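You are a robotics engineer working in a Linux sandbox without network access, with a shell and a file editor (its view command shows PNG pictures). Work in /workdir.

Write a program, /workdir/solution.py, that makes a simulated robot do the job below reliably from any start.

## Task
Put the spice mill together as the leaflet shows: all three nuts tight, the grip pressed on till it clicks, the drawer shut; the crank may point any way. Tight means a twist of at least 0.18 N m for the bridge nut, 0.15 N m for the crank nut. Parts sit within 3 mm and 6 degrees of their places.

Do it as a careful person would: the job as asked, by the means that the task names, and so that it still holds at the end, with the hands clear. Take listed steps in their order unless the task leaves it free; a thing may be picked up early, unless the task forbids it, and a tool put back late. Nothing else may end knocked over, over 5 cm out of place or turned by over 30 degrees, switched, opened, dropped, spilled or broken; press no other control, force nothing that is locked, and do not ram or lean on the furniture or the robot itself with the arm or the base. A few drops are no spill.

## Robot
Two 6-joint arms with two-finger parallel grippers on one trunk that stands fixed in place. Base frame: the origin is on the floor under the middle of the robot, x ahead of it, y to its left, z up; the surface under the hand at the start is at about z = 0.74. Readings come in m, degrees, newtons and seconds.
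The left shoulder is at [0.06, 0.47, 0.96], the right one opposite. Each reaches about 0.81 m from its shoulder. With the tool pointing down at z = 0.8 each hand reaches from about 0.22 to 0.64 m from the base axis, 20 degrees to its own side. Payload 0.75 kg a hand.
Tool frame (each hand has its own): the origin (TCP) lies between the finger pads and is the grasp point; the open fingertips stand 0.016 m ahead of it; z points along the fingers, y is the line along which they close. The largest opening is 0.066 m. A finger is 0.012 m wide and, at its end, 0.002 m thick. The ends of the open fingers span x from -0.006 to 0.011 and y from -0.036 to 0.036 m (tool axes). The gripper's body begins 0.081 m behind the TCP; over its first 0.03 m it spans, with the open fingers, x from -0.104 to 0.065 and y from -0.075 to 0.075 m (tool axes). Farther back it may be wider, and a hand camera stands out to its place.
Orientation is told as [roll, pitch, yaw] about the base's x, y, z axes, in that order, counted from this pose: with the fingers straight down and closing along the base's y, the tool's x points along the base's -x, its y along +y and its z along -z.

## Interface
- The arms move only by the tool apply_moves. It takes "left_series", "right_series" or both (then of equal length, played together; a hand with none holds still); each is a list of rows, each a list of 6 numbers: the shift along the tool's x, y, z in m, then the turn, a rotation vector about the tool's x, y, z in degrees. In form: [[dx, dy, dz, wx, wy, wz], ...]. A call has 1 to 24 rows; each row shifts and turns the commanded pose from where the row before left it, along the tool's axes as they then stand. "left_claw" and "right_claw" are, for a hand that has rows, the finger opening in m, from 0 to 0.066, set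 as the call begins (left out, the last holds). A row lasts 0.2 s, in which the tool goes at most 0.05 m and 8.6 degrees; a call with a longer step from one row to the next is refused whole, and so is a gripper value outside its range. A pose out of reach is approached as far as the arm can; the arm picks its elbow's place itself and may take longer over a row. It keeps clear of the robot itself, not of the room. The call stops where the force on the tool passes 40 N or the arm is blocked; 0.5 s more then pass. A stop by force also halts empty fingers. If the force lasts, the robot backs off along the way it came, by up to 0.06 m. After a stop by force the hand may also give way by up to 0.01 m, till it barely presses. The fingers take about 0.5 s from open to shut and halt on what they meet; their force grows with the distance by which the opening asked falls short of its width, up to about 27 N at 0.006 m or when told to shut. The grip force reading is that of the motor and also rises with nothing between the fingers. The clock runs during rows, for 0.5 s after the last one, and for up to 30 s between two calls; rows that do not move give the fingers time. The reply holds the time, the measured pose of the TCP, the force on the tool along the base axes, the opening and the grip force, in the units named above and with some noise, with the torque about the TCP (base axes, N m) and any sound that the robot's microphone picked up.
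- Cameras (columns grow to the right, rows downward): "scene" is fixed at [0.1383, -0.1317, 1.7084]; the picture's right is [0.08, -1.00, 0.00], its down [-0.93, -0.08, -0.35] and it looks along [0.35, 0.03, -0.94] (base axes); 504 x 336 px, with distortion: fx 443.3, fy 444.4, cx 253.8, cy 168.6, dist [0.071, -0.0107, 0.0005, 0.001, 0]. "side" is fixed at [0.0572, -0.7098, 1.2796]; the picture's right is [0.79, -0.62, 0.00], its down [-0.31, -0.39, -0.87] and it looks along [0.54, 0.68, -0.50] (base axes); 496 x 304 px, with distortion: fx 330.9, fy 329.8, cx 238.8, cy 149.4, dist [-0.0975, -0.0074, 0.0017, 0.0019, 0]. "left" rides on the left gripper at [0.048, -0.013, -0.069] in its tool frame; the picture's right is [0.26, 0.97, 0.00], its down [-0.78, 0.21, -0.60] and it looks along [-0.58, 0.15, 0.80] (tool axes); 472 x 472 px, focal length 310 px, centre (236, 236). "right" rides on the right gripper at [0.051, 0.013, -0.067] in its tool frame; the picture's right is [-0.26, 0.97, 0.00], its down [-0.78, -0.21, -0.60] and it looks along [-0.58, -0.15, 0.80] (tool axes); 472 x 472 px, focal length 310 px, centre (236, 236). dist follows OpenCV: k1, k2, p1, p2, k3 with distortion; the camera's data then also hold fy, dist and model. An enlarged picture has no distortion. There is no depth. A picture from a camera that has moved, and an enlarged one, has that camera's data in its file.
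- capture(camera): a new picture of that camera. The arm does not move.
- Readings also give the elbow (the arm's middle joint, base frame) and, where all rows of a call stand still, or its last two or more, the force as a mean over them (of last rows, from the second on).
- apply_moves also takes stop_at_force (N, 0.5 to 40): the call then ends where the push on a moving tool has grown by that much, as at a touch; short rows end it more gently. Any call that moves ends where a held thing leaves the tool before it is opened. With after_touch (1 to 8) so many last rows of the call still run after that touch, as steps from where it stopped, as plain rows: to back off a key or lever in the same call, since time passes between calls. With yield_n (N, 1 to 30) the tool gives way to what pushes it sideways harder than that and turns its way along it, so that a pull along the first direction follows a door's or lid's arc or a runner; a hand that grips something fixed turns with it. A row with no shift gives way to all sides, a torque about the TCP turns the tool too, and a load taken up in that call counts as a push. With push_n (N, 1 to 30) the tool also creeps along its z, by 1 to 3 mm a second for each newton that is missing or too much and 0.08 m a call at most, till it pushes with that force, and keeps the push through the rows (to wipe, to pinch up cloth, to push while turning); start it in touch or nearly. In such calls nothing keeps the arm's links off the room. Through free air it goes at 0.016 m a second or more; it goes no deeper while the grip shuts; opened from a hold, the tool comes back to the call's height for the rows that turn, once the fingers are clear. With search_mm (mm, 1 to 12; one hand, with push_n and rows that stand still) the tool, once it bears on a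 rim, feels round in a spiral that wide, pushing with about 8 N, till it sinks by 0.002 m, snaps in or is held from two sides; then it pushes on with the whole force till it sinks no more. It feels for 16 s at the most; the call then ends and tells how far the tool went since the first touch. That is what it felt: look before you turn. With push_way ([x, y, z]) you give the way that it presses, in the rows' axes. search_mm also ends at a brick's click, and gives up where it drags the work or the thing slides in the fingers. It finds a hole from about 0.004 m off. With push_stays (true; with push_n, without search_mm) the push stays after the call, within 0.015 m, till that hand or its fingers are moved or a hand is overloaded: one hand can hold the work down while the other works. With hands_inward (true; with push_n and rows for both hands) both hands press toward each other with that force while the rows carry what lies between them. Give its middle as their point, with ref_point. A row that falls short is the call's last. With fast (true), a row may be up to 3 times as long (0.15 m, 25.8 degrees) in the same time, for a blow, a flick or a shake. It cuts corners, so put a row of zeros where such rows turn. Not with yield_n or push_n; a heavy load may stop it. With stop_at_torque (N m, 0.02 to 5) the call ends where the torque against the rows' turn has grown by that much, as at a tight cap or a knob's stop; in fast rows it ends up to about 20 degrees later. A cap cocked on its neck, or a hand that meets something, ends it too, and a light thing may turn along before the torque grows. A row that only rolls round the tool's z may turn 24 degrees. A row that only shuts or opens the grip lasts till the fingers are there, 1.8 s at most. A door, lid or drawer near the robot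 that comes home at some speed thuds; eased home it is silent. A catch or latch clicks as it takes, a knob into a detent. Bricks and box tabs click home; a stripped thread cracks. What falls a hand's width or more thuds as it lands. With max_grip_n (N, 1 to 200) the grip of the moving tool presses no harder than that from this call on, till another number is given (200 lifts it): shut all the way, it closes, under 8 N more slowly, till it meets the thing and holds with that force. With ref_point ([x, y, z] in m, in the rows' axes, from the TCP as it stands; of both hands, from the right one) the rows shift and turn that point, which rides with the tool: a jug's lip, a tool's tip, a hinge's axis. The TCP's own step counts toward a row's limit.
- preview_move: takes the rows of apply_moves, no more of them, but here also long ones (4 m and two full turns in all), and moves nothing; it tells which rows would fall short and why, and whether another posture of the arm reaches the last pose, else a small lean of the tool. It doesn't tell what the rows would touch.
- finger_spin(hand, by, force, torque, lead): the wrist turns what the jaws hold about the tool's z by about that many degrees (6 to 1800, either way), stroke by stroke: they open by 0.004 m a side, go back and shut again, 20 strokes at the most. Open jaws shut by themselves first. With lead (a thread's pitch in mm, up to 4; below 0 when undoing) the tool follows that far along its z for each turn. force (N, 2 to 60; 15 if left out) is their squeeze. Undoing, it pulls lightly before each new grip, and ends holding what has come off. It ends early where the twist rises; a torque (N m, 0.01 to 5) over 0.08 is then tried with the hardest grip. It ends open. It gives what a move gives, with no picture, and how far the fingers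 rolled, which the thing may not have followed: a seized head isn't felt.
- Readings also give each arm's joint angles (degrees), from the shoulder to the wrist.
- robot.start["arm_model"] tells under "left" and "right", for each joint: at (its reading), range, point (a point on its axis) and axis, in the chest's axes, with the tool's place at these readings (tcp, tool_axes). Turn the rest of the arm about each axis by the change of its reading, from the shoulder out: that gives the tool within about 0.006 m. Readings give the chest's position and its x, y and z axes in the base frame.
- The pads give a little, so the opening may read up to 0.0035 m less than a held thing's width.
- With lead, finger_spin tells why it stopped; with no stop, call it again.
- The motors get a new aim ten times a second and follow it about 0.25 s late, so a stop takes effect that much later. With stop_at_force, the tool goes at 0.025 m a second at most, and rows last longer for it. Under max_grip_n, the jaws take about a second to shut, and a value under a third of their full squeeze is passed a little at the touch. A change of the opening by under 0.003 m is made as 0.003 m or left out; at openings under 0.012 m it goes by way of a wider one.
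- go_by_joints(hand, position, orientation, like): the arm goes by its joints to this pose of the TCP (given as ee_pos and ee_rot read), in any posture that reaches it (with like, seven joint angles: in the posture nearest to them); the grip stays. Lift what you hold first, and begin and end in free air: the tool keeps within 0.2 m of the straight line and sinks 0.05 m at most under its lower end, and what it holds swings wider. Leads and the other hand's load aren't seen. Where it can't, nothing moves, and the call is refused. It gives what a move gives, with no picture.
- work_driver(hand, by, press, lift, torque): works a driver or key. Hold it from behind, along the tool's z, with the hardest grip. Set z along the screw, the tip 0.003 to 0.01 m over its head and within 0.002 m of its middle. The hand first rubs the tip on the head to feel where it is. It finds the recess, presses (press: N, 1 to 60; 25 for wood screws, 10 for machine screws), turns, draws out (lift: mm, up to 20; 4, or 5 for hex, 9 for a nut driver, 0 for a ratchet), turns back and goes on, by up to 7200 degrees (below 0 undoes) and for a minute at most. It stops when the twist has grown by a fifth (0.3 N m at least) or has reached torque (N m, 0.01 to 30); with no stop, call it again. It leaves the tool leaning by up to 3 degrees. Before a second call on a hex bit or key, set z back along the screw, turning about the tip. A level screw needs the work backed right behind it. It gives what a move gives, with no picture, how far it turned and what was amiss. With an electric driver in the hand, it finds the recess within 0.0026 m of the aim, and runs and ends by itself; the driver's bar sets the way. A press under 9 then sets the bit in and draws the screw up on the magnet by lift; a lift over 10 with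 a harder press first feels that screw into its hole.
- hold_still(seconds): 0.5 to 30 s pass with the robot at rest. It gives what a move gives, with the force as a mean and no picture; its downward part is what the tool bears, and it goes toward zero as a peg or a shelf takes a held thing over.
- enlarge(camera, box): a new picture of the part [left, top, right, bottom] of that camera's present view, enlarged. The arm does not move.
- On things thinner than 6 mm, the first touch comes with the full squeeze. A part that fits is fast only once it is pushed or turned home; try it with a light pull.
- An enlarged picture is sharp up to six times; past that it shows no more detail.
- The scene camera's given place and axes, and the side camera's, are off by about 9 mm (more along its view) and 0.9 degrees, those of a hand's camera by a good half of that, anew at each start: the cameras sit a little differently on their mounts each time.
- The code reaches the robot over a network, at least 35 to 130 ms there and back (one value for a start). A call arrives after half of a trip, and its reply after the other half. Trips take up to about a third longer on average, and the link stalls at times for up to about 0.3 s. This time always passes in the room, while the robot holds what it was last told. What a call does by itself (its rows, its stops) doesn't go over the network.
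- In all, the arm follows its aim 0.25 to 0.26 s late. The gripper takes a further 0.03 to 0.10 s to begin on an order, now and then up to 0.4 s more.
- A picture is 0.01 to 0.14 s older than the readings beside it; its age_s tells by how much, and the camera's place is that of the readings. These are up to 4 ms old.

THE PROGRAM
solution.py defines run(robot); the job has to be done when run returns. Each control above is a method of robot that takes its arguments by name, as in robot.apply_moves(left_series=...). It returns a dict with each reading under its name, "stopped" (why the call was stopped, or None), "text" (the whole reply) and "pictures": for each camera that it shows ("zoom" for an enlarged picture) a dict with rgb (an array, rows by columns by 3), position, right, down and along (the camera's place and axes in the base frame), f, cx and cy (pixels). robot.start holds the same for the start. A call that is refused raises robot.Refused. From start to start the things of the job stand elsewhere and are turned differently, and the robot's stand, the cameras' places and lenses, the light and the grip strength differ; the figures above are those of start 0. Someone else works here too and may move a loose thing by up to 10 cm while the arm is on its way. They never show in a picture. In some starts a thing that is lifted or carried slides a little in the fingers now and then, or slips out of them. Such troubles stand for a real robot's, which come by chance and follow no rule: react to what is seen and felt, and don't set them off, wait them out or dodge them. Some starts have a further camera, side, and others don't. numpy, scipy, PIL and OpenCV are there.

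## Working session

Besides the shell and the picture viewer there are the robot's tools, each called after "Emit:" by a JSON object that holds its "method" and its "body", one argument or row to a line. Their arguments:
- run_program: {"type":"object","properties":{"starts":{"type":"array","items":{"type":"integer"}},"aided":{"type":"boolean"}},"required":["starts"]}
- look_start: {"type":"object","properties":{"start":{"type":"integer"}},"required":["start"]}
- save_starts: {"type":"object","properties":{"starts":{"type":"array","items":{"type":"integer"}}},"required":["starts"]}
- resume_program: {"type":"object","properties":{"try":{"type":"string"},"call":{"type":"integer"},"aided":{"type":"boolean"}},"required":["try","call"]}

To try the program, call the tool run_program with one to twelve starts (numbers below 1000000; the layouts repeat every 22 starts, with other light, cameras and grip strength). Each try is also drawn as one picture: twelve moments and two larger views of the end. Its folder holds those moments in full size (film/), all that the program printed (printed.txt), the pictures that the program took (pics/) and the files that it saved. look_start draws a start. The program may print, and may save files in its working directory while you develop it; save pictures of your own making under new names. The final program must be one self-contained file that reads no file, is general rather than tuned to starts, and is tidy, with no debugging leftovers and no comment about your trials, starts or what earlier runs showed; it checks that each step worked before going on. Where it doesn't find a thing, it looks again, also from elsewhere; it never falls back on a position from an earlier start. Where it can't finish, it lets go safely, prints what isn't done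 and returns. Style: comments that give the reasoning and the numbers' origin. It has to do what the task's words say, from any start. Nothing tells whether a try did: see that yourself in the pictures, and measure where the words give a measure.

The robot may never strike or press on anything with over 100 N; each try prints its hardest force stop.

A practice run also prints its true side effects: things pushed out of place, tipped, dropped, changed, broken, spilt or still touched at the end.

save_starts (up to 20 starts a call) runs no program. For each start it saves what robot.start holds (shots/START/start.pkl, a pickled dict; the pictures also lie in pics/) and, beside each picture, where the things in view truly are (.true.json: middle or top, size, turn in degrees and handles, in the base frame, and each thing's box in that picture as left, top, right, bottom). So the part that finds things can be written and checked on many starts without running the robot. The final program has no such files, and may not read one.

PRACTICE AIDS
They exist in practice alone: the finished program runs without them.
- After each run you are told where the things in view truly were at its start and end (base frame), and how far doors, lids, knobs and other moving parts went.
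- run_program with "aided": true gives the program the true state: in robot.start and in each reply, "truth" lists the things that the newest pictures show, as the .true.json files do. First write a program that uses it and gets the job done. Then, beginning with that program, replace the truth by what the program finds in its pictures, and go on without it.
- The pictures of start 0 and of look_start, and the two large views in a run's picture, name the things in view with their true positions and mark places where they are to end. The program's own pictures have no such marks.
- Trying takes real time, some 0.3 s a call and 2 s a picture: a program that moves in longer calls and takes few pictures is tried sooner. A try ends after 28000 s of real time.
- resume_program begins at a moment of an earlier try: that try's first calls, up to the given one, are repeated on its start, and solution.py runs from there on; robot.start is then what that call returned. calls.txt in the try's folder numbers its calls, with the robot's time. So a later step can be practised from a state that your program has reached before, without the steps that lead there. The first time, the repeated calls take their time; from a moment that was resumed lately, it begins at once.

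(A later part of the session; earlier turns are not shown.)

```bash
cd /workdir; cat src/60_job.py src/70_handle.py
```

```text
# ---------------------------------------------------------------------------------------------------------------
# Knowing where things are, and getting about among them
# ---------------------------------------------------------------------------------------------------------------

PARKED = {'left': np.array([20, -20, 97, 0, 100, 0.0]), 'right': np.array([-20, -20, 97, 0, 100, 0.0])}
MIDDLE = np.array([0, 0, TOP])          # of the mill
# What the arm lags by turns with the tool, so a long swing can end 25 mm too far out.  An elbow bent by this much
# has 35 mm to spare.
BENT = 50


class Cell:
    """The two arms and the things on the table."""

    def __init__(self, robot):
        self.robot = robot
        self.arms = [Arm(robot, side) for side in SHOULDERS]
        self.mill, self.stand = Thing('mill', np.eye(4)), Thing('stand', np.eye(4))
        self.things = [self.mill, self.stand]
        self.sightings = []
        self.blanks = []        # places where a part seemed to be, but a close look found none
        self.begun = False      # once the hands are at work, a part may have fallen over

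    def other(self, arm):
        return self.arms[arm is self.arms[0]]

    def room(self, *without):
        return Room([t for t in self.things if t not in without])

    def scenery(self, *without):
        return [(t.shape, t.pose) for t in self.things if t.shape and t not in without]

    # ----- calibration -----

    def find_mill(self):
        """Finds the mill in the overview, and so where the robot and the scene camera stand in its frame."""
        x0, x1, y0, y1 = area = (300, 720, -300, 300)       # where both arms can work on it
        picture = mosaic(self.robot, level(oblong(x0 - 100, x1 + 100, y0 - 100, y1 + 100), TABLE_Z))
        view = View(picture, shift(z=-TABLE_Z) @ camera_pose(picture))
        belief, mill = Tints(view, area).search('mill', [], (8, 8, 8, 0.5, 0.5, 6))
        if belief < 0.45:
            raise Trouble('the mill was not found')
        self.things, self.sightings = [self.mill, self.stand], []
        found = locate(view, mill.shape, mill.pose, (8, 8, 8, 0.5, 0.5, 6), reach=8)
        self.scene = inv(found.pose) @ view.camera
        self.base = shift(z=-TABLE_Z) @ turn(2, -heading(found.pose[:2, 0])) @ shift(*-found.pose[:2, 3])
        # The mat around the mill, as far as a hand could get at a part on it: x0, x1, y0, y1.
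        self.area = (TABLE_EDGE + 8 - found.pose[0, 3], 260, -470, 470)
        self.unknowns = np.zeros(28)
        self.solve()

    def solve(self):
        """Fits the robot's place, and each arm's joint offsets and tool offset, to all sightings of the mill."""
        def adopt(x):
            self.stand.pose = shift(*x[:3]) @ turn(2, x[3]) @ self.base
            for i, arm in enumerate(self.arms):
                arm.base = self.stand.pose
                arm.offsets, arm.tool = x[4 + 12 * i:10 + 12 * i], from_vector(x[10 + 12 * i:16 + 12 * i])

        def errors(x):
            adopt(x)
            frame = shift(*MIDDLE)
            rest = [root @ to_vector(inv(frame) @ arm.pose_at(q) @ mill @ frame) for arm, q, mill, root in self.sightings]
            spread = np.r_[25, 25, 3, 1, np.tile([1, 1.5, 2, 3, 3, 3, 2, 2, 2, 0.5, 0.5, 0.5], 2)]
            return np.concatenate([*rest, x / spread])

        self.unknowns = least_squares(errors, self.unknowns, loss='soft_l1', f_scale=2, xtol=1e-4).x
        adopt(self.unknowns)

    def see_mill(self, arm, sigma=(3, 3, 3, 0.7, 0.7, 0.7), view=None):
        """Where the mill is by this arm's reckoning, here and now; None if it is not made out."""
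        view = view or arm.look()
        frame = shift(*MIDDLE)
        found = locate(view, self.mill.shape, np.eye(4), sigma, frame, self.scenery(self.mill))
        if found.score < 0.5 or found.count < 60:
            return None
        # What the arm's model leaves unexplained, 0.5 mm and 0.15 degrees, bounds the worth of a sighting.
        spread = np.linalg.inv(found.weight + 1e-6 * np.eye(6)) + np.diag(np.repeat([0.5, 0.15], 3) ** 2)
        root = np.linalg.cholesky(np.linalg.inv(spread)).T
        self.sightings.append((arm, view.joints, inv(arm.pose_at(view.joints)) @ found.pose, root))
        return found.pose

    def calibrate(self, arm):
        """Looks at the mill in postures that differ in every joint."""
        outward = heading(-arm.shoulder)
        # The fingers stand out best against the plain mat.
        for x, y in ((-150, 100), (-120, 220), (-60, 300), (-180, 20)):
            self.travel(arm, lean((x, y * np.sign(arm.shoulder[1]), 300), outward, 0))
            if arm.find_eye() > 0.6:
                break
        else:
            raise Trouble(f'the {arm.side} camera did not make out its fingers')
        seen = 0
        for tilt, aside, twist, distance in ((25, 0, 0, 190), (40, 30, 0, 170), (10, 35, 25, 170), (5, 0, -30, 150),
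                                             (20, -35, -20, 170), (40, -30, 15, 160), (45, 0, 0, 150), (25, 0, 0, 130)):
            # The camera sees best what lies a little above the fingers' line.
            poses = [lean(MIDDLE, outward + aside * k, tilt + more) @ turn(2, twist * k) @ shift(30, 0, -distance - back)
                     for more, back, k in ((0, 0, 1), (8, 20, 1), (15, 40, 0.8), (20, 80, 0.6), (25, 120, 0.5))]
            poses = [P for P in poses if arm.margin(P) > 0 and arm.strain(P) < 0.8 and self.room().clearance(P, OPEN) > 25]
            if poses:
                self.travel(arm, shift(z=15) @ poses[0])
                arm.line(poses[0])
                if self.see_mill(arm, (20, 20, 15, 3, 3, 3) if seen < 3 else (6, 6, 6, 1.5, 1.5, 1.5)) is not None:
                    seen += 1
                    self.solve()
        if seen < 4:
            raise Trouble(f'the {arm.side} camera did not make out the mill')

    # ----- finding the parts -----

    def outlook(self, arm, point, *without):
        """A pose from which the hand's camera sees a point on the table and what lies around it, or None."""
        room, scenery = self.room(), self.scenery(*without)
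        for distance, tilt in ((240, 10), (240, 25), (240, 40), (300, 25), (300, 40)):
            for aside in (0, -25, 25, -50, 50):
                P = lean(point, heading(point - arm.shoulder) + aside, tilt) @ shift(20, 0, -distance)
                if (arm.margin(P) > 0 and room.clearance(P, OPEN) > 25
                        and not View(arm.lens, P @ arm.eye).hidden(point[None], scenery).any()):
                    return P

    def overview(self, corners):
        """The scene camera's view of a part of the mat."""
        for arm in self.arms:
            self.park(arm)
        return View(mosaic(self.robot, apply(inv(self.base), level(corners, 0))), self.scene)

    def views(self, by_hand):
        """Views of the mat: the scene camera's first, then the hands' of what that one sees worst."""
        yield self.overview(oblong(*self.area))
        for arm in (arm for arm in self.arms if by_hand and not arm.held):
            side = np.sign(arm.shoulder[1])
            for x, y in ((85, 20), (-130, 40), (20, 130), (-190, 280), (90, 300)):
                P = self.outlook(arm, np.array([x, side * y, 15]))
                if P is not None:
                    self.travel(arm, P, OPEN)
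                    yield arm.look()
            self.park(arm)

    def missing(self):
        kinds = list(LOOSE)
        for thing in self.things:
            if thing.kind in kinds:
                kinds.remove(thing.kind)
        return kinds

    def survey(self, by_hand=True):
        """Looks for all things whose place isn't known."""
        for view in self.views(by_hand):
            tints = Tints(view, self.area)
            if not any(t.kind == 'leaflet' for t in self.things):
                found = tints.leaflet()
                if found.score > 0.7 and found.count > 80:
                    self.things.append(Thing('leaflet', found.pose))
            for kind in self.missing():
                thing = self.find(tints, kind)
                if thing:
                    self.things.append(thing)
            if not self.missing():
                return
        self.blanks = []        # the close look may have been the wrong one

    def find(self, tints, kind):
        """A thing of a kind in a view, or None.  The spindle stands in its block till it is taken."""
        for block in (t for t in self.things if (t.kind, kind) == ('block', 'spindle')):
            thing = Thing(kind, block.pose @ shift(z=18))
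            if not self.begun or locate(tints.view, thing.shape, thing.pose, (1.5, 1.5, 1, 0.5, 0.5, 0.1)).score > 0.4:
                return thing
        if self.begun or kind != 'spindle':
            belief, thing = tints.search(kind, self.scenery(), (4, 4, 2, 0.5, 0.5, 8), None if self.begun else 1,
                                         [point for k, point in self.blanks if k == kind])
            print('survey', kind, round(belief, 2), thing and to_vector(thing.pose))
            if belief > 0.3:
                thing.sure = kind == 'block' or (belief > 0.5 and not self.begun)
                return thing

    def inspect(self, thing):
        """Finds where a part has got to and on which side it lies: from close by, or else with the scene camera."""
        arms = sorted((arm for arm in self.arms if not arm.held), key=lambda arm: norm(arm.shoulder - thing.middle))
        for arm in arms:
            P = self.outlook(arm, thing.middle, thing)
            if P is not None:
                self.park(self.other(arm))
                self.travel(arm, P, OPEN)
                view = arm.look(thing.middle, 2 * thing.shape.radius + 90)
                break
        else:
            view = self.overview(oblong(-60, 60, -60, 60) + thing.middle[:2])
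        belief, seen = Tints(view, self.area).search(thing.kind, self.scenery(thing), (4, 4, 1.5, 0.5, 0.5, 8),
                                                     None if self.begun else 1)
        print('inspect', thing.kind, round(belief, 2), seen and to_vector(seen.pose))
        if belief < 0.3:
            self.blanks.append((thing.kind, thing.middle))
            raise Trouble(f'the {thing.kind} is not where it seemed to be', thing)
        thing.pose, thing.sure = seen.pose, True

    def forget(self, thing):
        """A part is not where it was thought to be; the spindle may have been moved with its block."""
        self.things = [t for t in self.things if t is not thing and (thing.kind, t.kind) != ('spindle', 'block')]

    def loose(self, kind):
        """The loose things of a kind."""
        if kind in self.missing():
            self.survey()
        things = [t for t in self.things if t.kind == kind and t.loose]
        if not things:
            raise Trouble(f'the {kind} was not found')
        for thing in things:
            if not thing.sure:
                self.inspect(thing)
        return things

    # ----- getting about -----

    def raised(self, arm, P, height):
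        """A pose higher up, drawn in toward the shoulder till the elbow is well bent."""
        inward = (arm.shoulder - P[:3, 3]) * (1, 1, 0)
        for share in np.arange(0, 0.3, 0.02):
            higher = shift(*inward * share + (0, 0, height)) @ P
            if arm.margin(higher) > -3 and arm.joints_for(higher)[2] > BENT:
                break
        return higher

    def travel(self, arm, P, claw=None):
        """Takes the hand, and what it holds, to a pose over all that is in the way."""
        if arm.overstretched:
            arm.line(shift(z=max(300 - arm.pose[2, 3], 0)) @ arm.pose)
            arm.jump(PARKED[arm.side])
        room, start = self.room(*[arm.held[0]] if arm.held else []), arm.pose
        claw = None if arm.held else claw
        opening = max(arm.width, claw or 0)

        def clearance(M):
            if arm.held is None:
                return room.clearance(M, opening)
            load = apply(M @ arm.held[1], arm.held[0].shape.points)
            return min(room.clearance(M, opening), room.distance(load), load[:, 2].min())

        def shortfall(route):
            stops, worst = [arm.joints, *route], 0
            for a, b in zip(stops, stops[1:]):
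                for t in np.linspace(0, 1, int(abs(b - a).max() / 2) + 2)[1:]:
                    M = arm.pose_at(a + (b - a) * t)
                    # The arm strays the more, the farther it is from either end.
                    wanted = min(25, *(c + 0.2 * norm(M[:3, 3] - end[:3, 3]) for c, end in ends))
                    worst = max(worst, wanted - clearance(M))
            return worst

        ends, best = [(clearance(M), M) for M in (start, P)], None
        stretched = arm.joints_for(P)[2] < BENT and abs(arm.joints_for(P) - arm.joints).max() > 15
        for height in (0, 60, 110, 160, 210, 260, 310):
            stops = [self.raised(arm, M, max(height - M[2, 3], 15)) for M in (start, P)
                     if height > M[2, 3] + 15 or (M is P and stretched)]
            route = [arm.joints_for(M) for M in (*stops, P)]
            short = shortfall(route)
            if best is None or short < best[0]:
                best = short, route
            if short < 2:
                break
        for q in best[1]:
            if not arm.swing(q, claw):
                raise Trouble(f'the {arm.side} arm was stopped on its way: {arm.reply["stopped"]}')

    def park(self, arm):
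        if abs(arm.joints - PARKED[arm.side]).max() > 6:
            self.travel(arm, arm.pose_at(PARKED[arm.side]))
# ---------------------------------------------------------------------------------------------------------------
# Choosing grasps, picking a part up and setting it down
# ---------------------------------------------------------------------------------------------------------------

APPROACH = 55       # the hand comes in along its fingers from this far, where its camera sees all of a part


class Hold:
    """An arm and a grasp that can take or leave a part at a pose, and how awkward that is."""

    def __init__(self, cost, arm, grasp, M, stroke=0):
        self.cost, self.arm, self.grasp, self.pose, self.stroke = cost, arm, grasp, M, stroke
        self.failures = 0


def effort(*holds):
    """How awkward some holds with one grasp are together."""
    return holds[0].grasp.cost + sum(hold.cost for hold in holds)


def feasible(holds):
    return sorted((hold for hold in holds if hold.cost < np.inf), key=effort)


def spins(kind):
    """The turns about a part's own axis that leave it as it is."""
    return range(0, 360, {'drawer': 360, 'crank': 360, 'bridge': 180, 'cap': 60}.get(kind, 10))


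def easiest(arm, grasp, room, opening, options):
    """The least awkward of some options (the part's pose, the tool's path), by joint margins and clearance."""
    rated = []
    for M, path in options:
        q = arm.joints_for(path[0])
        if (q > LOWEST).all() and (q < HIGHEST).all():
            margin = min(arm.margin(P) for P in path)
            if margin > -2:
                slope = abs(path[0][2, 1])
                cost = max(0, 1 - margin / 12, arm.strain(path[0])) + (abs(q[3]) + abs(q[5])) / 300 + 2 * slope
                rated.append((cost, M, path))
    best = Hold(np.inf, arm, grasp, None)
    for cost, M, path in sorted(rated, key=lambda r: r[0]):
        crowding = 0
        for P in path:
            if cost + crowding < best.cost:
                clear = room.clearance(P, opening)
                crowding = max(crowding, 2 * max(0, 1 - clear / 12) ** 2 if clear > 2.5 else np.inf)
        if cost + crowding < best.cost:
            best = Hold(cost + crowding, arm, grasp, M)
    return best


def hold_on_table(arm, grasp, kind, M, room, roll=0.3):
    """The jaws close about level: roll is the sine of their greatest slope."""
    options = []
    for spin in spins(kind):
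        P = M @ turn(2, spin) @ grasp.pose
        if abs(P[2, 1]) < roll and P[2, 2] < -0.3:
            path = [P, P @ shift(z=-18), P @ shift(z=-APPROACH), shift(z=25) @ P @ shift(z=-30)]
            options.append((M @ turn(2, spin), path))
    return easiest(arm, grasp, room, grasp.opening, options)


def off_the_table(kind, grasp):
    """Whether a grasp keeps the hand off the table, with the part in its first rest."""
    poses = [resting(kind, *RESTS[kind][0]) @ turn(2, spin) @ grasp.pose for spin in spins(kind)]
    return any(abs(P[2, 1]) < 0.3 and Room([]).clearance(P, grasp.opening) > 2.5 for P in poses)


def hold_on_mill(goals, way_out, arm, grasp, room):
    """The part comes to one of its goals against way_out, a shift; the hand leaves along its fingers."""
    options = [(goal, [goal @ grasp.pose, goal @ grasp.pose @ shift(z=-25),
                       *(shift(*np.multiply(way_out, k)) @ goal @ grasp.pose for k in (0.25, 0.5, 1))]) for goal in goals]
    return easiest(arm, grasp, room, min(grasp.width + 8, OPEN), options)


# A nut on its thread is held this much nearer the fingertips than it is carried, which keeps them 6 mm off its seat.
SHALLOW = shift(z=-4.5)


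def hold_for_turning(seat, arm, grasp, room):
    """The longest stroke about a nut's axis, up to 144 degrees; the pose is the nut's where the stroke begins."""
    def free(angle):
        path = [seat @ turn(2, angle) @ shift(z=height) @ grasp.pose @ SHALLOW for height in (0, 10, 22)]
        return all(arm.margin(P) > 0 for P in path) and all(room.clearance(P, grasp.opening) > 3.5 for P in path)

    angles = heading(seat[:3, 3] - arm.shoulder) + np.arange(-120, 121, 6)
    angles = np.array([a for a in angles if free(a)])
    run = max(np.split(angles, np.flatnonzero(np.diff(angles) > 7) + 1), key=len)
    stroke = min(6 * (len(run) - 1), 144)
    if stroke < 36:
        return Hold(np.inf, arm, grasp, None)
    begin, end = (seat @ turn(2, run.mean() + k * stroke / 2) for k in (1, -1))
    return Hold(200 / stroke - 1 + max(arm.strain(M @ grasp.pose) for M in (begin, end)), arm, grasp, begin, stroke)


class Handler(Cell):
    def takes(self, kind, M, room, grasps):
        return (hold_on_table(arm, grasp, kind, M, room) for grasp in grasps for arm in self.arms)

    def plan(self, thing, leave):
        """The legs (a hold to take, a hold to leave) that bring a part to the mill: one, or two by way of the table.

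        leave(arm, grasp, room) gives the hold at the mill.  The legs come with their cost.
        """
        room, kind = self.room(thing), thing.kind
        takes = list(self.takes(kind, thing.pose, room, grasps_for(kind)))
        leaves = [leave(take.arm, take.grasp, room) for take in takes]
        direct = min(zip(takes, leaves), key=lambda leg: effort(*leg))
        best, takes, leaves = [direct], feasible(takes)[:4], feasible(leaves)
        if not leaves:
            raise Trouble(f'no hand can bring the {kind} to its place')
        leaves = [hold for hold in leaves if off_the_table(kind, hold.grasp)][:5]
        # A second leg takes a minute and is one more chance to slip, so it has to be clearly easier.
        limit = effort(*direct) - (9 if kind == 'spindle' else 2)
        takes = takes or feasible(self.takes(kind, thing.pose, room, rough_grasps(kind)))[:6]
        if takes and leaves and limit > effort(takes[0]) + effort(leaves[0]):
            for M in self.free_places(thing, RESTS[kind][0], takes[0].arm, leaves[0].arm):
                first = min(((h, hold_on_table(h.arm, h.grasp, kind, M, room)) for h in takes),
                            key=lambda leg: effort(*leg))
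                if effort(*first) + effort(leaves[0]) < limit:
                    second = min(((hold_on_table(h.arm, h.grasp, kind, M, room), h) for h in leaves),
                                 key=lambda leg: effort(*leg))
                    if effort(*first) + effort(*second) < limit:
                        best, limit = [first, second], effort(*first) + effort(*second) - 0.3
        return sum(effort(*leg) + 2 for leg in best), best

    def lane(self):
        """What the drawer and the hand that brings it pass through."""
        return [Thing('lane', np.eye(4))] if any(t.kind == 'drawer' and t.loose for t in self.things) else []

    def ahead(self, point):
        """How far a point is from the table's near edge."""
        return apply(inv(self.stand.pose), point)[0] - TABLE_EDGE

    def free_places(self, thing, tilts, *arms, spots=8):
        """Poses of a tilted part on free patches of the mat; first those that are roomy and that the arms reach well."""
        room, rest = self.room(thing, self.stand), resting(thing.kind, *tilts)
        room += Room(self.lane() if thing.kind != 'drawer' else [])
        rated = []
        for p in (np.array([x, y, 5.0]) for x in range(-290, 60, 25) for y in range(-325, 326, 25)):
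            spare = room.distance(p[None], 99) - min(thing.shape.radius, 45)
            ahead = self.ahead(p) - thing.shape.radius
            if spare > 12 and ahead > 45:
                reach = max(abs(norm((p - arm.shoulder)[:2]) - 450) for arm in arms)
                rated.append((reach + 3 * max(45 - spare, 0) + max(110 - ahead, 0), *p[:2]))
        poses = [shift(x, y) @ turn(2, a) @ rest for _, x, y in sorted(rated)[:spots]
                 for a in range(0, period(thing.kind, rest), 20)]
        return [M for M in poses if room.distance(apply(M, thing.shape.points)) > 12]

    def see_lying(self, arm, thing, spread):
        """Looks at a part on the table.  Gives its pose by this arm's reckoning, here and now."""
        view = arm.look(thing.middle, 2.2 * thing.shape.radius + 4 * spread)
        sigma = (spread, spread, 1.5, 0.5, 0.5, spread if period(thing.kind, thing.pose) > 1 else 0.1)
        found = locate(view, thing.shape, thing.pose, sigma, others=self.scenery(thing))
        if found.count < 20:        # out of this camera's sight
            return thing.pose
        if found.score < 0.33:
            raise Trouble(f'the {thing.kind} is not where it was', thing)
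        thing.slide_to(found.pose)
        return found.pose

    def see_held(self, arm):
        """Measures how the part sits in the fingers; gives the fit's score."""
        thing, held = arm.held
        view = arm.look(apply(arm.pose @ held, thing.shape.middle), 2.3 * thing.shape.radius)
        pads, others = arm.pose @ shift(z=PAD), self.scenery(thing)
        # Between the pads it can slide, and turn about the line along which they close, far more than otherwise.
        found = locate(view, thing.shape, arm.pose @ held, (2, 0.7, 2, 2, 5, 2), pads, others)
        guesses = [pads @ turn(1, a) @ inv(pads) @ arm.pose @ held for a in range(-36, 37, 4)]
        wider = locate(view, thing.shape, arm.pose @ held, (5, 1, 5, 2, 25, 2), pads, others, guesses, keep=3)
        found = wider if wider.score > found.score + 0.06 else found
        if found.score > 0.25:
            arm.held = thing, inv(arm.pose) @ found.pose
        return found.score

    def pick(self, thing, hold):
        arm, grasp = hold.arm, hold.grasp
        self.park(self.other(arm))
        thing.pose = hold.pose
        way_in = [thing.pose @ grasp.pose @ shift(z=-back) for back in (APPROACH, 35, 15)]
        self.travel(arm, shift(z=12) @ way_in[0], self.room(thing).widest(way_in, grasp.opening))
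        arm.line(way_in[0])
        arm.line(self.see_lying(arm, thing, 6) @ grasp.pose @ shift(z=-28), 8, stop_at_force=GENTLY)
        M = self.see_lying(arm, thing, 1.5)
        P = M @ grasp.pose
        arm.settle(P @ shift(z=-22), 1.2, 3, 5)
        arm.line(P @ shift(z=-9), 3, grasp.opening, stop_at_force=GENTLY)
        arm.settle(P, 0.8, 1, 2)
        print('before', gap(P, arm.pose))
        if norm(gap(P, arm.pose)[:3]) > 5:
            raise Trouble(f'the hand did not get to the {thing.kind}', thing)
        arm.jaws(0, max_grip_n=200)
        print('width', arm.width, gap(P, arm.pose))
        if not max(grasp.width - 4.5, 0.5 * grasp.width) < arm.width < grasp.width + 3:
            raise Trouble(f'the fingers missed the {thing.kind}', thing)
        arm.held, arm.hold, self.begun = (thing, inv(arm.pose) @ M), hold, True
        if Room([self.stand]).distance(apply(shift(z=35) @ M, thing.shape.points)) < 10:
            arm.line(arm.pose @ shift(z=-45), 5)        # out from under the stand's plate
        self.lift(arm, 30 if norm(M[:2, 3]) > 60 else WAYS[thing.kind].rise)       # off the table, or off the spindle
        self.see_held(arm)

    def lift(self, arm, height):
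        """Goes straight up.  The shoulder's friction first swallows some 15 mm, so it goes in stages and steers."""
        start = arm.pose
        for _ in range(int(height / 10) + 4):
            left = height - (arm.pose - start)[2, 3]
            if left < 4:
                break
            arm.line(shift(z=height - left + 14) @ start, 4)

    def lower(self, arm, P, free=0.0, step=4.0, feel=4.0, axis=None):
        """Lowers the hand to a pose, or till it bears on something.  Gives the height left.

        It steers down to the height free above the pose.  Where a rim holds it up, it feels round in
        spirals up to feel wide, also turning a little about an upright axis.
        """
        lag, width = 0.0, 2.5
        while True:
            start = arm.pose
            way = gap(start, P)
            left, stuck = -way[2], arm.bearing or lag > 30
            if left < 1.2 or (stuck and (left < 3 or width > feel)):
                return left
            if stuck:
                a = np.arange(1, 25) * np.pi / 4
                r = width * np.minimum(a / 12, np.minimum(1, (a[-1] - a) / 2))
                about = start if axis is None else axis
                about, twist = shift(*about[:3, 3]), r * np.sin(a / 3) * (0 if axis is None else 0.5)
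                arm.follow([shift(x + way[0], y + way[1]) @ about @ turn(2, t) @ inv(about) @ start
                            for x, y, t in zip(r * np.cos(a), r * np.sin(a), twist)], stop_at_force=18)
                sunk = (start - arm.pose)[2, 3]
                lag, width = 0 if arm.reply['stopped'] else lag - sunk, 2.5 if sunk > 3 else width + 1.5
                print('    wiggle', gap(P, arm.pose), round(lag, 1), arm.force)
                continue
            # Steering a hand that doesn't sink would only wind the arm up.
            if lag > 0:
                arm.nod(depth := 3)
            else:
                way *= left > free
                way[2] = -(depth := min(step, left + 0.5))
                arm.line(moved(start, way), step / 2.5)
            sunk = (start - arm.pose)[2, 3]
            lag = 0 if sunk > 0.35 * depth else lag + depth - sunk
            print('    sink', gap(P, arm.pose), round(lag, 1), arm.force)

    def let_go(self, arm, opening):
        thing, held = arm.held
        arm.ease()
        thing.pose, arm.held = arm.pose @ held, None
        arm.jaws(opening)
        self.withdraw(arm)

    def withdraw(self, arm):
        arm.line(shift(z=12) @ arm.pose @ shift(z=-45), 6)

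    def set_down(self, hold):
        """Leaves the held part on the table.  One that can't be left in its first rest falls into some rest."""
        arm = hold.arm
        thing = arm.held[0]
        self.travel(arm, shift(z=40) @ hold.pose @ inv(arm.held[1]))
        arm.line(shift(z=18) @ hold.pose @ inv(arm.held[1]), 6)
        seen = self.see_held(arm) > 0.5
        self.lower(arm, hold.pose @ inv(arm.held[1]), feel=0)
        self.let_go(arm, hold.grasp.opening)
        thing.pose = shift(*(thing.pose - hold.pose)[:2, 3]) @ hold.pose
        thing.sure = seen and abs(slant(hold.pose) - RESTS[thing.kind][0][0]) < 1
```

```bash
cd /workdir; cat src/75_clear.py
```

```text
# ---------------------------------------------------------------------------------------------------------------
# Parts that are in the way, have fallen over, or lie where no hand can take them
# ---------------------------------------------------------------------------------------------------------------

SHOVE = 54          # the longest push between two looks: a pushed part soon veers off


def pushed(thing, start, direction, radius):
    """The poses of a part, each 2 mm, as a round peg goes against it in a straight line.

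    The part slides and turns as the table's friction, spread evenly under it, lets it; the peg slips along it
    where it would have to push more than 25 degrees off the edge's normal.
    """
    hull = cv2.convexHull(np.float32(apply(thing.pose, thing.shape.points)[:, :2]))[:, 0]
    edge = level(np.vstack([np.linspace(a, b, int(norm(b - a)) + 2)[1:] for a, b in zip(hull, np.roll(hull, 1, 0))]), 0)
    spread, M = 0.5 * ((edge - edge.mean(0)) ** 2).sum(1).mean(), np.eye(4)
    for step in count():
        peg, points = start + 2 * step * direction, apply(M, edge)
        contact, middle = points[norm(points - peg, axis=1).argmin()], points.mean(0)
        if norm(contact - peg) < radius:
            lever = np.cross((0, 0, 1), contact - middle)
            give, normal = np.eye(3) + np.outer(lever, lever) / spread, (contact - peg) / norm(contact - peg)
            angle = np.clip(wrap(heading(np.linalg.solve(give, direction)) - heading(normal)), -25, 25)
            force = apply(turn(2, angle), normal)
            force *= (radius - norm(contact - peg)) / max(normal @ give @ force, 0.5)
            M = shift(*middle + force) @ turn(2, np.degrees(lever @ force / spread)) @ shift(*-middle) @ M
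        yield M @ thing.pose


class Porter(Handler):
    def within_reach(self, kind, M, room, limit=np.inf):
        return any(effort(hold) < limit for hold in self.takes(kind, M, room, rough_grasps(kind)))

    def leave_on_table(self, thing, takes):
        """One of some holds, and a hold that leaves the part on a free patch, as near to its first rest as can be."""
        kind, room = thing.kind, self.room(thing)
        for more in (0, 25, 40, 55, 70, 90):
            pitch = RESTS[kind][0][0]
            pitch = abs(pitch - more)
            sides = {(pitch, 0), (-pitch, 0), (0, pitch), (0, -pitch)} if len(spins(kind)) < 3 else [(pitch, 0)]
            legs = [(take, hold_on_table(take.arm, take.grasp, kind, M, room, 0.75 if more else 0.3))
                    for tilts in sides for M in self.free_places(thing, tilts, takes[0].arm, *self.arms, spots=4)
                    for take in takes]
            best = min(legs, key=lambda leg: effort(*leg), default=None)
            if best and effort(*best) < np.inf:
                return best

    def put_aside(self, thing):
        """Moves a part to a free patch; tells whether there was a way to."""
        def awkward(take):
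            # A hand tilts by some 55 degrees; a grasp farther than that from the part's top can't set it upright.
            return effort(take) + max(125 - slant(take.grasp.pose), 0) / 10 * (RESTS[thing.kind][0][0] == 0)

        takes = feasible(self.takes(thing.kind, thing.pose, self.room(thing), rough_grasps(thing.kind)))
        leg = takes and self.leave_on_table(thing, sorted(takes, key=awkward)[:5])
        if leg:
            self.carry(thing, *leg)
        return bool(leg)

    def carry(self, thing, take, leave):
        print('CARRY', thing.kind, take.arm.side, round(take.cost, 1), round(leave.cost, 1), to_vector(take.grasp.pose), to_vector(leave.pose))
        self.pick(thing, take)
        self.set_down(leave)

    def put_down(self, arm):
        """Empties a hand."""
        thing, held = arm.held
        grasp = Grasp(inv(held), arm.hold.grasp.width, arm.hold.grasp.opening, 0)
        leg = self.leave_on_table(thing, [Hold(0, arm, grasp, None)])
        if leg is None:
            raise Trouble(f'there is no place to put the {thing.kind} down')
        self.set_down(leg[1])

    def pushes(self, thing, arms):
        """The straight pushes that one of the arms can give a part: length, hold, direction, the part's poses.

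        The peg is the shut fingertips, or the cone of the held spindle, which reaches behind the mill and farther out.
        """
        held = arms[0].held
        if held:
            radius, tool = 13 if thing.middle[2] > 9 else 7, inv(held[1])
            styles = [shift(z=16) @ turn(1, -a) @ turn(2, -heading(tool[:2, 2])) @ tool for a in (0, 12, 24, 36)]
        else:
            radius, styles = 5, [lean((0, 0, 7), 0, tilt) @ shift(z=-16) for tilt in (10, 25, 40, 50, 57)]
        room, part = self.room(thing, *held[:1] if held else ()), Room([thing])
        middle = thing.middle * (1, 1, 0)
        # A part veers off by up to 25 degrees, and must not go over the table's edge.
        for angle in range(-60, 61, 15) if self.ahead(middle) < 70 else range(0, 360, 15):
            along, across = turn(2, angle)[:3, :2].T
            half = abs((apply(thing.pose, thing.shape.points) - middle) @ across).max()
            for aside in np.array([0, -1, 1]) * half * (0.75 if half > 25 else 0.4):
                start = middle + aside * across
                while part.distance(start[None] + (0, 0, 8)) < radius + 9:
                    start = start - 2 * along
                hold = self.hold_for_pushing(start, along * SHOVE, styles, room, arms, part)
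                if hold.cost < np.inf:
                    poses = list(islice(pushed(thing, start, along, radius), 100))
                    for length in (24, 38, SHOVE, 80, 110, 140, 170, 198):
                        end = self.hold_for_pushing(start + along * length, 0 * along, styles, room, arms, Room([]))
                        if end.cost == np.inf or any(room.distance(apply(M, thing.shape.points)) < 1
                                                     for M in poses[length // 2:max(length // 2 - 16, 8):-4]):
                            break
                        yield length, hold, along, poses

    def plan_push(self, thing, goal_room, arms):
        """The shortest push after which a hand can take a part, or else one that brings it nearer and into the open."""
        def remoteness(M):
            p = apply(M, thing.shape.middle)
            return min(abs(norm((p - arm.shoulder)[:2]) - 450) for arm in self.arms) - goal_room.distance(p[None], 60)

        def trouble(push):
            # What is drawn toward the shoulder stays within reach, wherever it veers.
            length, hold, along, _ = push
            outward = thing.middle - hold.arm.shoulder
            return length + 25 * hold.cost + max(norm(outward[:2]) - 560, 0) * along @ outward / norm(outward) / 2

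        pushes = sorted(self.pushes(thing, arms), key=trouble)
        for length, hold, along, poses in pushes:
            if any(effort(take) < 2.5 for take in self.takes(thing.kind, poses[length // 2], goal_room, grasps_for(thing.kind))):
                break
        else:
            gains = [remoteness(thing.pose) - remoteness(poses[length // 2]) - length / 8 for length, _, _, poses in pushes]
            if max(gains, default=0) <= 0:
                return None
            length, hold, along, poses = pushes[np.argmax(gains)]
        return hold, along * min(length, SHOVE), poses[min(length, SHOVE) // 2]

    def hold_for_pushing(self, start, way, styles, room, arms, part):
        def room_for(arm, P):
            if arm.held is None:
                return True
            spine = apply(P @ arm.held[1], [(0, 0, z) for z in (-11, 0, 20, 35, 50, 65)])
            return all(room.distance(spine + move) > 8 and room.distance(spine[1:2] + move) > 16
                       for move in (0 * way, way / 2, way, (0, 0, 25), (0, 0, 50)))

        holds = [Hold(np.inf, None, None, None)]
        for arm in arms if room.distance(np.array([start + way * k + (0, 0, 8) for k in (0, 0.5, 1)])) > 7 else ():
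            opening = arm.width if arm.held else 0
            tools = [shift(*start) @ turn(2, heading(start - arm.shoulder) + aside) @ style
                     for style in styles for aside in (0, -12, 12, -25, 25, -40, 40, -65, 65, -90, 90)]
            options = [(P, [P, shift(*way) @ P, shift(*way / 2) @ P, shift(z=35) @ P]) for P in tools
                       if arm.margin(P) > 0 and room_for(arm, P) and part.clearance(P, opening) > 2.5]
            holds.append(easiest(arm, None, room, opening, options))
        return min(holds, key=lambda hold: hold.cost)

    def nudge(self, thing, goal_room, arms):
        """Pushes a part toward a place where a hand can take it; tells whether there was a way to."""
        push = self.plan_push(thing, goal_room, arms)
        if push:
            self.shove(thing, *push)
        return bool(push)

    def shove(self, thing, hold, way, expected):
        arm, before = hold.arm, thing.middle
        print('SHOVE', thing.kind, arm.side, round(hold.cost, 1), to_vector(hold.pose), way, to_vector(expected))
        self.park(self.other(arm))
        self.travel(arm, shift(z=45) @ hold.pose, self.room().widest([shift(z=28) @ hold.pose], 0))
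        arm.line(shift(z=35) @ hold.pose, 6)
        P = shift(*apply(self.see_lying(arm, thing, 4), thing.shape.middle) - before) @ hold.pose
        if not arm.held:
            arm.jaws(0)
        self.lower(arm, P, feel=0, step=6)
        # Where the shoulder has to rise on the way, its friction is taken up first, or the peg would drag.
        for _ in range(6 if (arm.joints_for(shift(*way) @ P) - arm.joints)[1] < -0.3 else 0):
            if (arm.pose - P)[2, 3] < 2:
                arm.line(shift(z=3.5) @ arm.pose, 3)
        for share in np.linspace(0, 1, int(norm(way) / 5) + 1)[1:]:
            arm.line(shift(*way * share) @ P, 2.5)
            print('    shove', gap(shift(*way * share) @ P, arm.pose), arm.force)
            if norm(gap(shift(*way * share) @ P, arm.pose)[:2]) > 8:
                break
        arm.line(shift(*-6 * way / norm(way)) @ arm.pose, 3)
        self.lift(arm, 35)
        thing.pose, self.begun = expected, True
        self.inspect(thing)

    def free(self, thing):
        """Does one thing that makes a part easier to take: moves it, moves a neighbour, or pushes it."""
        neighbours = [t for t in self.movable() if t is not thing and norm(t.middle - thing.middle) < 160]
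        if not (self.put_aside(thing)
                or any(self.within_reach(thing.kind, thing.pose, self.room(thing, t)) and self.put_aside(t)
                       for t in neighbours)
                or self.nudge(thing, self.room(thing), self.arms)):
            raise Trouble(f'no hand can get at the {thing.kind}', thing)

    def movable(self):
        """The parts that may be put elsewhere for the time being."""
        return [t for t in self.things if t.loose and t.kind not in ('block', 'spindle')]

    def stranded(self, limit=3.5):
        """The parts that no hand could take with less effort than limit, once the mill is built up."""
        room = Room([t for t in self.things if not t.loose or t.kind == 'block'] + [Thing('assembly', np.eye(4))])
        return [t for t in self.movable() if not self.within_reach(t.kind, t.pose, room, limit)]

    def bring_near(self, arms):
        """Moves or pushes the stranded parts, as far as there is a way to."""
        for thing in self.stranded():
            for _ in range(7):
                room = self.room(thing, *self.loose('spindle')) + Room([Thing('assembly', np.eye(4))])
                if not ((arms[0].held is None and self.put_aside(thing)) or self.nudge(thing, room, arms)):
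                    break
                if thing not in self.stranded():
                    break

    def fetch(self, kind, leave):
        """Gets a part into a hand that can bring it to the mill; gives the hold for that."""
        for arm in self.arms:
            if arm.held:
                thing, old = arm.held[0], arm.hold
                # After a failure the same grasp gets one more try; more for the spindle, which can't stand on the table.
                if thing.kind == kind and old.failures < (4 if kind == 'spindle' else 1):
                    hold = leave(arm, old.grasp, self.room(thing))
                    old.failures += 1
                    if hold.cost < np.inf:
                        return hold
                self.put_down(arm)
        for _ in range(8):
            plans = [(*self.plan(thing, leave), thing) for thing in self.loose(kind)]
            cost, legs, thing = min(plans, key=lambda plan: plan[0])
            if cost == np.inf:
                self.free(thing)
                continue
            print('PLAN', thing.kind, *[f'{a.arm.side} {a.cost:.1f} {b.cost:.1f} {a.grasp.pose[:3, 3]} {180 - slant(a.grasp.pose):.0f} {to_vector(b.pose)}' for a, b in legs])
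            take, hold = legs[-1]
            if len(legs) > 1:
                self.carry(thing, *legs[0])
                take.pose = shift(*(thing.pose - legs[0][1].pose)[:2, 3]) @ take.pose
            if thing.sure:
                self.pick(thing, take)
                return hold
        raise Trouble(f'no way was found to bring the {kind} to the mill')
```

```bash
cd /workdir; cat src/90_job.py
```

```text
# ---------------------------------------------------------------------------------------------------------------
# The leaflet's steps.  Each can be begun again after a mishap.
# ---------------------------------------------------------------------------------------------------------------

DRAWER_SEAT, BRIDGE_SEAT = shift(-6, 0, PORCH), shift(z=108) @ turn(2, 90)
NUT_SEATS = shift(0, STUD_Y, 122), shift(0, -STUD_Y, 122)
CRANK_SEAT, CAP_SEAT = shift(z=144), shift(z=156)
SAGGING = shift(z=0.4) @ turn(1, 5.5)       # the crank, till the cap clamps it
# The twists to stop at, well over the task's 0.18 and 0.15 N m; the fingers slip at about 0.35.
NUT_TWIST, CAP_TWIST = 0.26, 0.22


class Job(Fitter):
    def fitted(self, kind, seat=None):
        """The part of a kind that is on the mill, or on the thread over a seat; None if there is none."""
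        for thing in self.things:
            if thing.kind == kind and not thing.loose and (seat is None or norm((thing.pose - seat)[:2, 3]) < 5):
                return thing

    def find_bearings(self):
        for arm in self.arms:
            arm.swing(PARKED[arm.side], OPEN)
        self.find_mill()
        self.survey(by_hand=False)
        for arm in self.arms:
            self.calibrate(arm)
            self.park(arm)
        for thing in [t for t in self.things if not t.sure]:
            self.attempt(f'make out the {thing.kind}', partial(self.inspect, thing))
        if self.missing():
            self.survey()

    def start_drawer(self):
        """Slides the drawer a third of the way in, as far as the fingers on its sides allow."""
        # Its back dips a little, so that it feels the porch and stays well under the lintel.
        begun = shift(-52, 0, PORCH + 1.5) @ turn(1, 3)
        leave, lane = partial(hold_on_mill, [begun], (-42, 0, 0)), Room(self.lane())
        apart = {t: lane.distance(apply(t.pose, t.shape.points), 99) for t in self.movable() if t.kind != 'drawer'}
        for thing in sorted(apart, key=apart.get):
            room = Room([t for t in self.things if t.kind != 'drawer'])
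            cramped = all(effort(leave(arm, grasp, room)) > 3 for arm in self.arms for grasp in grasps_for('drawer'))
            if apart[thing] < (40 if cramped else 0) and not self.put_aside(thing):
                self.free(thing)
        hold = self.fetch('drawer', leave)
        arm, self.seen = hold.arm, np.eye(4)

        def tool(x, z=0):
            return self.seen @ shift(x, 0, z) @ begun @ inv(arm.held[1])

        self.travel(arm, tool(-52, 40))
        self.lower(arm, tool(-48, 12), step=10)
        # The opening is 2 mm wider than the drawer and 10 mm higher.  Later attempts aim a little beside.
        for aside, height in ((0, 1), (0, 0), (1, 1), (-1, 0), (2, 0), (-2, 1)):
            self.align(arm, self.mill)
            self.see_held(arm)
            self.seen = shift(y=aside) @ self.seen
            arm.settle(tool(-46, 7), 1, 3, 3)
            self.lower(arm, tool(-44, height), step=3, feel=0)
            if self.push(arm, tool(0, height + 0.5), 3.5) < 8:
                self.lower(arm, tool(0, -2), step=2, feel=0)
                drawer, left = arm.held[0], (tool(0) - arm.pose)[0, 3]
                self.let_go(arm, OPEN)
                drawer.pose, drawer.loose = shift(-52 - left, 0, PORCH), False
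                return
            arm.line(tool(-48, 3), 5)
            self.lift(arm, 9)
        raise Trouble('the drawer did not go into its opening')

    def shut_drawer(self):
        """Pushes on its front with the fingers wide astride the knob: they slide 7 mm aside, and must not hook it."""
        drawer = self.fitted('drawer')
        room = self.room(drawer)
        grasps = [Grasp(lean((-36, 0, 14), azimuth, tilt) @ shift(z=-16), 34, 42, abs(tilt - 52) / 30 + abs(azimuth) / 30)
                  for tilt in (38, 45, 52, 60) for azimuth in (0, -15, 15)]
        hold = min((hold_on_mill([shift(-8) @ DRAWER_SEAT], (-52, 0, 0), arm, grasp, room)
                    for arm in self.arms for grasp in grasps),
                   key=lambda h: h.cost + h.grasp.cost)
        if hold.cost == np.inf:
            raise Trouble('no hand can push the drawer')
        arm = hold.arm
        self.park(self.other(arm))
        self.travel(arm, shift(-14, 0, 35) @ drawer.pose @ hold.grasp.pose, hold.grasp.opening)
        self.align(arm, self.mill)
        self.lower(arm, self.seen @ shift(-12) @ drawer.pose @ hold.grasp.pose, step=8)
        # The aim lies 8 mm beyond shut, and the corners of the tilted fingertips stand 3 mm ahead of their middle.
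        left = self.push(arm, self.seen @ shift(8) @ DRAWER_SEAT @ hold.grasp.pose, 6) - 11
        arm.line(shift(-40, 0, 30) @ arm.pose, 8)
        drawer.pose = shift(-max(left, 0)) @ DRAWER_SEAT
        found = self.see_fitted(arm, drawer, (3, 1, 0.5, 0.5, 0.5, 1))
        print('  SHUT', left, round(found.score, 2), gap(DRAWER_SEAT, found.pose))
        if found.score > 0.45:
            left = (DRAWER_SEAT - found.pose)[0, 3]
        drawer.pose = shift(-max(left, 0)) @ DRAWER_SEAT
        if left > 2.5:
            raise Trouble(f'the drawer stands {left:.0f} mm open')

    def fetch_for(self, kind, seat, dislike=lambda arm, grasp: 0):
        """Fetches a part that goes straight down onto its seat."""
        way = WAYS[kind]

        def leave(arm, grasp, room):
            hold = hold_on_mill([shift(z=way.depth) @ seat @ turn(2, a) for a in spins(kind)],
                                (0, 0, way.rise - way.depth), arm, grasp, room)
            hold.cost += dislike(arm, grasp)
            return hold

        hold = self.fetch(kind, leave)
        hold.pose = shift(z=-way.depth) @ hold.pose
        return hold

    def place(self, kind, seat):
        if not self.fitted(kind):
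            hold = self.fetch_for(kind, seat)
            self.insert(hold, self.mill)
            self.release(hold, hold.pose)

    def fit_spindle(self):
        """Before it goes in for good, the spindle serves to draw out what no hand can get at, in either hand."""
        def dislike(arm, grasp):
            # Held high up, it keeps the hand above the mill's studs.
            return np.inf if arm in used else rake * ((88 - grasp.pose[2, 3]) / 6 + abs(147 - slant(grasp.pose)) / 10)

        if self.fitted('spindle'):
            return
        if self.missing():
            self.survey()
        if not any(arm.held for arm in self.arms):
            self.bring_near(self.arms)
        used, rake = [], bool(self.stranded())
        while not used or (len(used) < 2 and self.stranded(np.inf)):
            if used:
                self.fitted('spindle').loose = True
            hold = self.fetch_for('spindle', shift(z=RECESS), dislike)
            used.append(hold.arm)
            self.bring_near([hold.arm])
            self.insert(hold, self.mill)
            self.release(hold, hold.pose)

    def fit_nut(self, seat, torque):
        nut = self.fitted('nut', seat)
        if nut:
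            hold = self.reach_nut(nut, seat, self.arms)
        else:
            hold = self.fetch('nut', partial(hold_for_turning, seat))
            nut = self.start_nut(hold, self.mill)
        self.screw(hold, nut, torque)

    def fit_crank(self):
        """The crank is laid so that it points where a hand can steady it."""
        if self.fitted('crank'):
            return
        teams = [self.teamwork(CRANK_SEAT @ turn(2, a)) for a in range(105, 256, 15)]
        print('  TEAMS', [(round(heading(t.pose[:2, 0])), round(t.cost, 1)) for t in teams])
        least = min(team.cost for team in teams)

        def leave(arm, grasp, room):
            holds = [hold_on_mill([team.pose], (0, 0, WAYS['crank'].rise), arm, grasp, room) for team in teams]
            for hold, team in zip(holds, teams):
                hold.cost, hold.team = hold.cost + team.cost - least, team
            return min(holds, key=lambda h: h.cost)

        if least == np.inf:
            raise Trouble('no hand can steady the crank')
        hold = self.fetch('crank', leave)
        crank, self.team = hold.arm.held[0], hold.team
        self.insert(hold, self.fitted('spindle'))
        self.release(hold, hold.pose @ SAGGING)
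        crank.pose = hold.pose

    def fit_cap(self):
        """The spindle would turn along with the cap, so the other hand steadies the crank meanwhile."""
        crank, cap = self.fitted('crank'), self.fitted('cap')
        self.find_crank(crank)
        if abs(gap(crank.pose, self.team.pose)[5]) > 15:
            team = self.teamwork(crank.pose)
            self.team = team if team.cost < np.inf else self.team
        holder, turner = self.team.arm, self.other(self.team.arm)

        def leave(arm, grasp, room):
            if arm is holder:
                return Hold(np.inf, arm, grasp, None)
            return hold_for_turning(CAP_SEAT, arm, grasp, room + Room([Thing('hand', self.team.pose @ self.team.grasp.pose)]))

        hold = None if cap else self.fetch('cap', leave)
        try:
            self.steady(crank, self.team)
            if cap:
                hold = self.reach_nut(cap, CAP_SEAT, [turner])
            else:
                cap = self.start_nut(hold, self.fitted('spindle'))
            # Till the crank is clamped, only the spindle's friction holds it; a push of 8 mm, some 6 N, is enough.
            self.screw(hold, cap, CAP_TWIST, press=8)
        finally:
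            self.clear(turner)
            self.things = [t for t in self.things if t.kind != 'hand']
            holder.jaws(40)
            self.lift(holder, 32)

    def fit_grip(self):
        crank = self.fitted('crank')
        self.find_crank(crank)
        seat = crank.pose @ shift(PIN, 0, 9.7)
        if self.fitted('grip'):         # it fell onto the pin, so it hasn't clicked
            self.fitted('grip').loose = True
        # A hand that points upward can hardly see the crank.
        hold = self.fetch_for('grip', seat, lambda arm, grasp: max(100 - slant(grasp.pose), 0) / 15)
        arm = hold.arm
        self.insert(hold, crank)
        # It clicks at about 16 N; the arm gives some 2 mm for each newton.
        arm.heard, clicked = '', False
        for _ in range(14):
            way = gap(arm.pose, self.seen @ hold.pose @ inv(arm.held[1])) / 2
            if way[2] > 2 and not arm.bearing:      # it has gone by the pin
                break
            way[2] = -6
            arm.line(moved(arm.pose, way), 2)
            print('    press', way, arm.force, arm.heard)
            clicked = 'snap' in arm.heard or 'click' in arm.heard
            if clicked or arm.force[2] > 32:
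                break
        arm.ease()
        if not clicked and not self.caught(arm):
            self.lift(arm, 25)
            raise Trouble('the grip did not click')
        grip = arm.held[0]
        self.let_go(arm, hold.grasp.opening)
        self.see_seated(arm, grip, seat)
        grip.loose = False

    def steps(self):
        return [
            ('find the mill and its parts', self.find_bearings),
            ('put the drawer in', self.start_drawer),
            ('shut the drawer', self.shut_drawer),
            ('stand the spindle in the body', self.fit_spindle),
            ('put the ring burr on', partial(self.place, 'ring', shift(z=RECESS))),
            ('put the hopper on', partial(self.place, 'hopper', shift(z=TOP))),
            ('put the bridge on', partial(self.place, 'bridge', BRIDGE_SEAT)),
            # One nut tightened alone would tip the bridge over the hopper's rim.
            ('run the first bridge nut down', partial(self.fit_nut, NUT_SEATS[0], None)),
            ('tighten the second bridge nut', partial(self.fit_nut, NUT_SEATS[1], NUT_TWIST)),
            ('tighten the first bridge nut', partial(self.fit_nut, NUT_SEATS[0], NUT_TWIST)),
            ('put the crank on', self.fit_crank),
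            ('tighten the crank nut', self.fit_cap),
            ('press the grip on', self.fit_grip),
        ]

    def clear(self, arm):
        """Takes a hand away from wherever it is, with what it holds, and parks it."""
        if abs(arm.joints - PARKED[arm.side]).max() > 6:
            if arm.held:
                self.lift(arm, 30)
            elif self.room().clearance(arm.pose, arm.width) < 15:
                self.withdraw(arm)
            self.park(arm)

    def attempt(self, name, action):
        """Tells whether an action worked."""
        try:
            action()
            return True
        except (Trouble, self.robot.Refused, ArithmeticError, LookupError, ValueError) as trouble:
            print(f'Trying to {name}: {trouble}.')
            if not isinstance(trouble, Trouble): __import__('traceback').print_exc(file=__import__('sys').stdout)
            if getattr(trouble, 'lost', None):
                self.forget(trouble.lost)
            return False

    def recover(self):
        """Parks the hands that hold nothing."""
        for arm in self.arms:
            if arm.held is None:
                if arm.width < 55:
                    arm.jaws(arm.width + 10)
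                self.attempt('take a hand away', partial(self.clear, arm))

    def work(self, steps):
        """Does the steps in order, each with up to eight attempts.  Gives those that are left."""
        for i, (name, step) in enumerate(steps):
            for _ in range(8):
                if self.attempt(name, step):
                    break
                self.recover()
            else:
                return steps[i:]
        return []

    def finish(self):
        """Leaves both hands empty and clear of the work."""
        for arm in self.arms:
            if arm.held:
                self.attempt('put a part down', partial(self.put_down, arm))
        self.recover()


def run(robot):
    job = Job(robot)
    left = job.work(job.steps())
    job.finish()
    print('Not done: ' + '; '.join(name for name, _ in left) + '.' if left else 'The mill is put together.')
```

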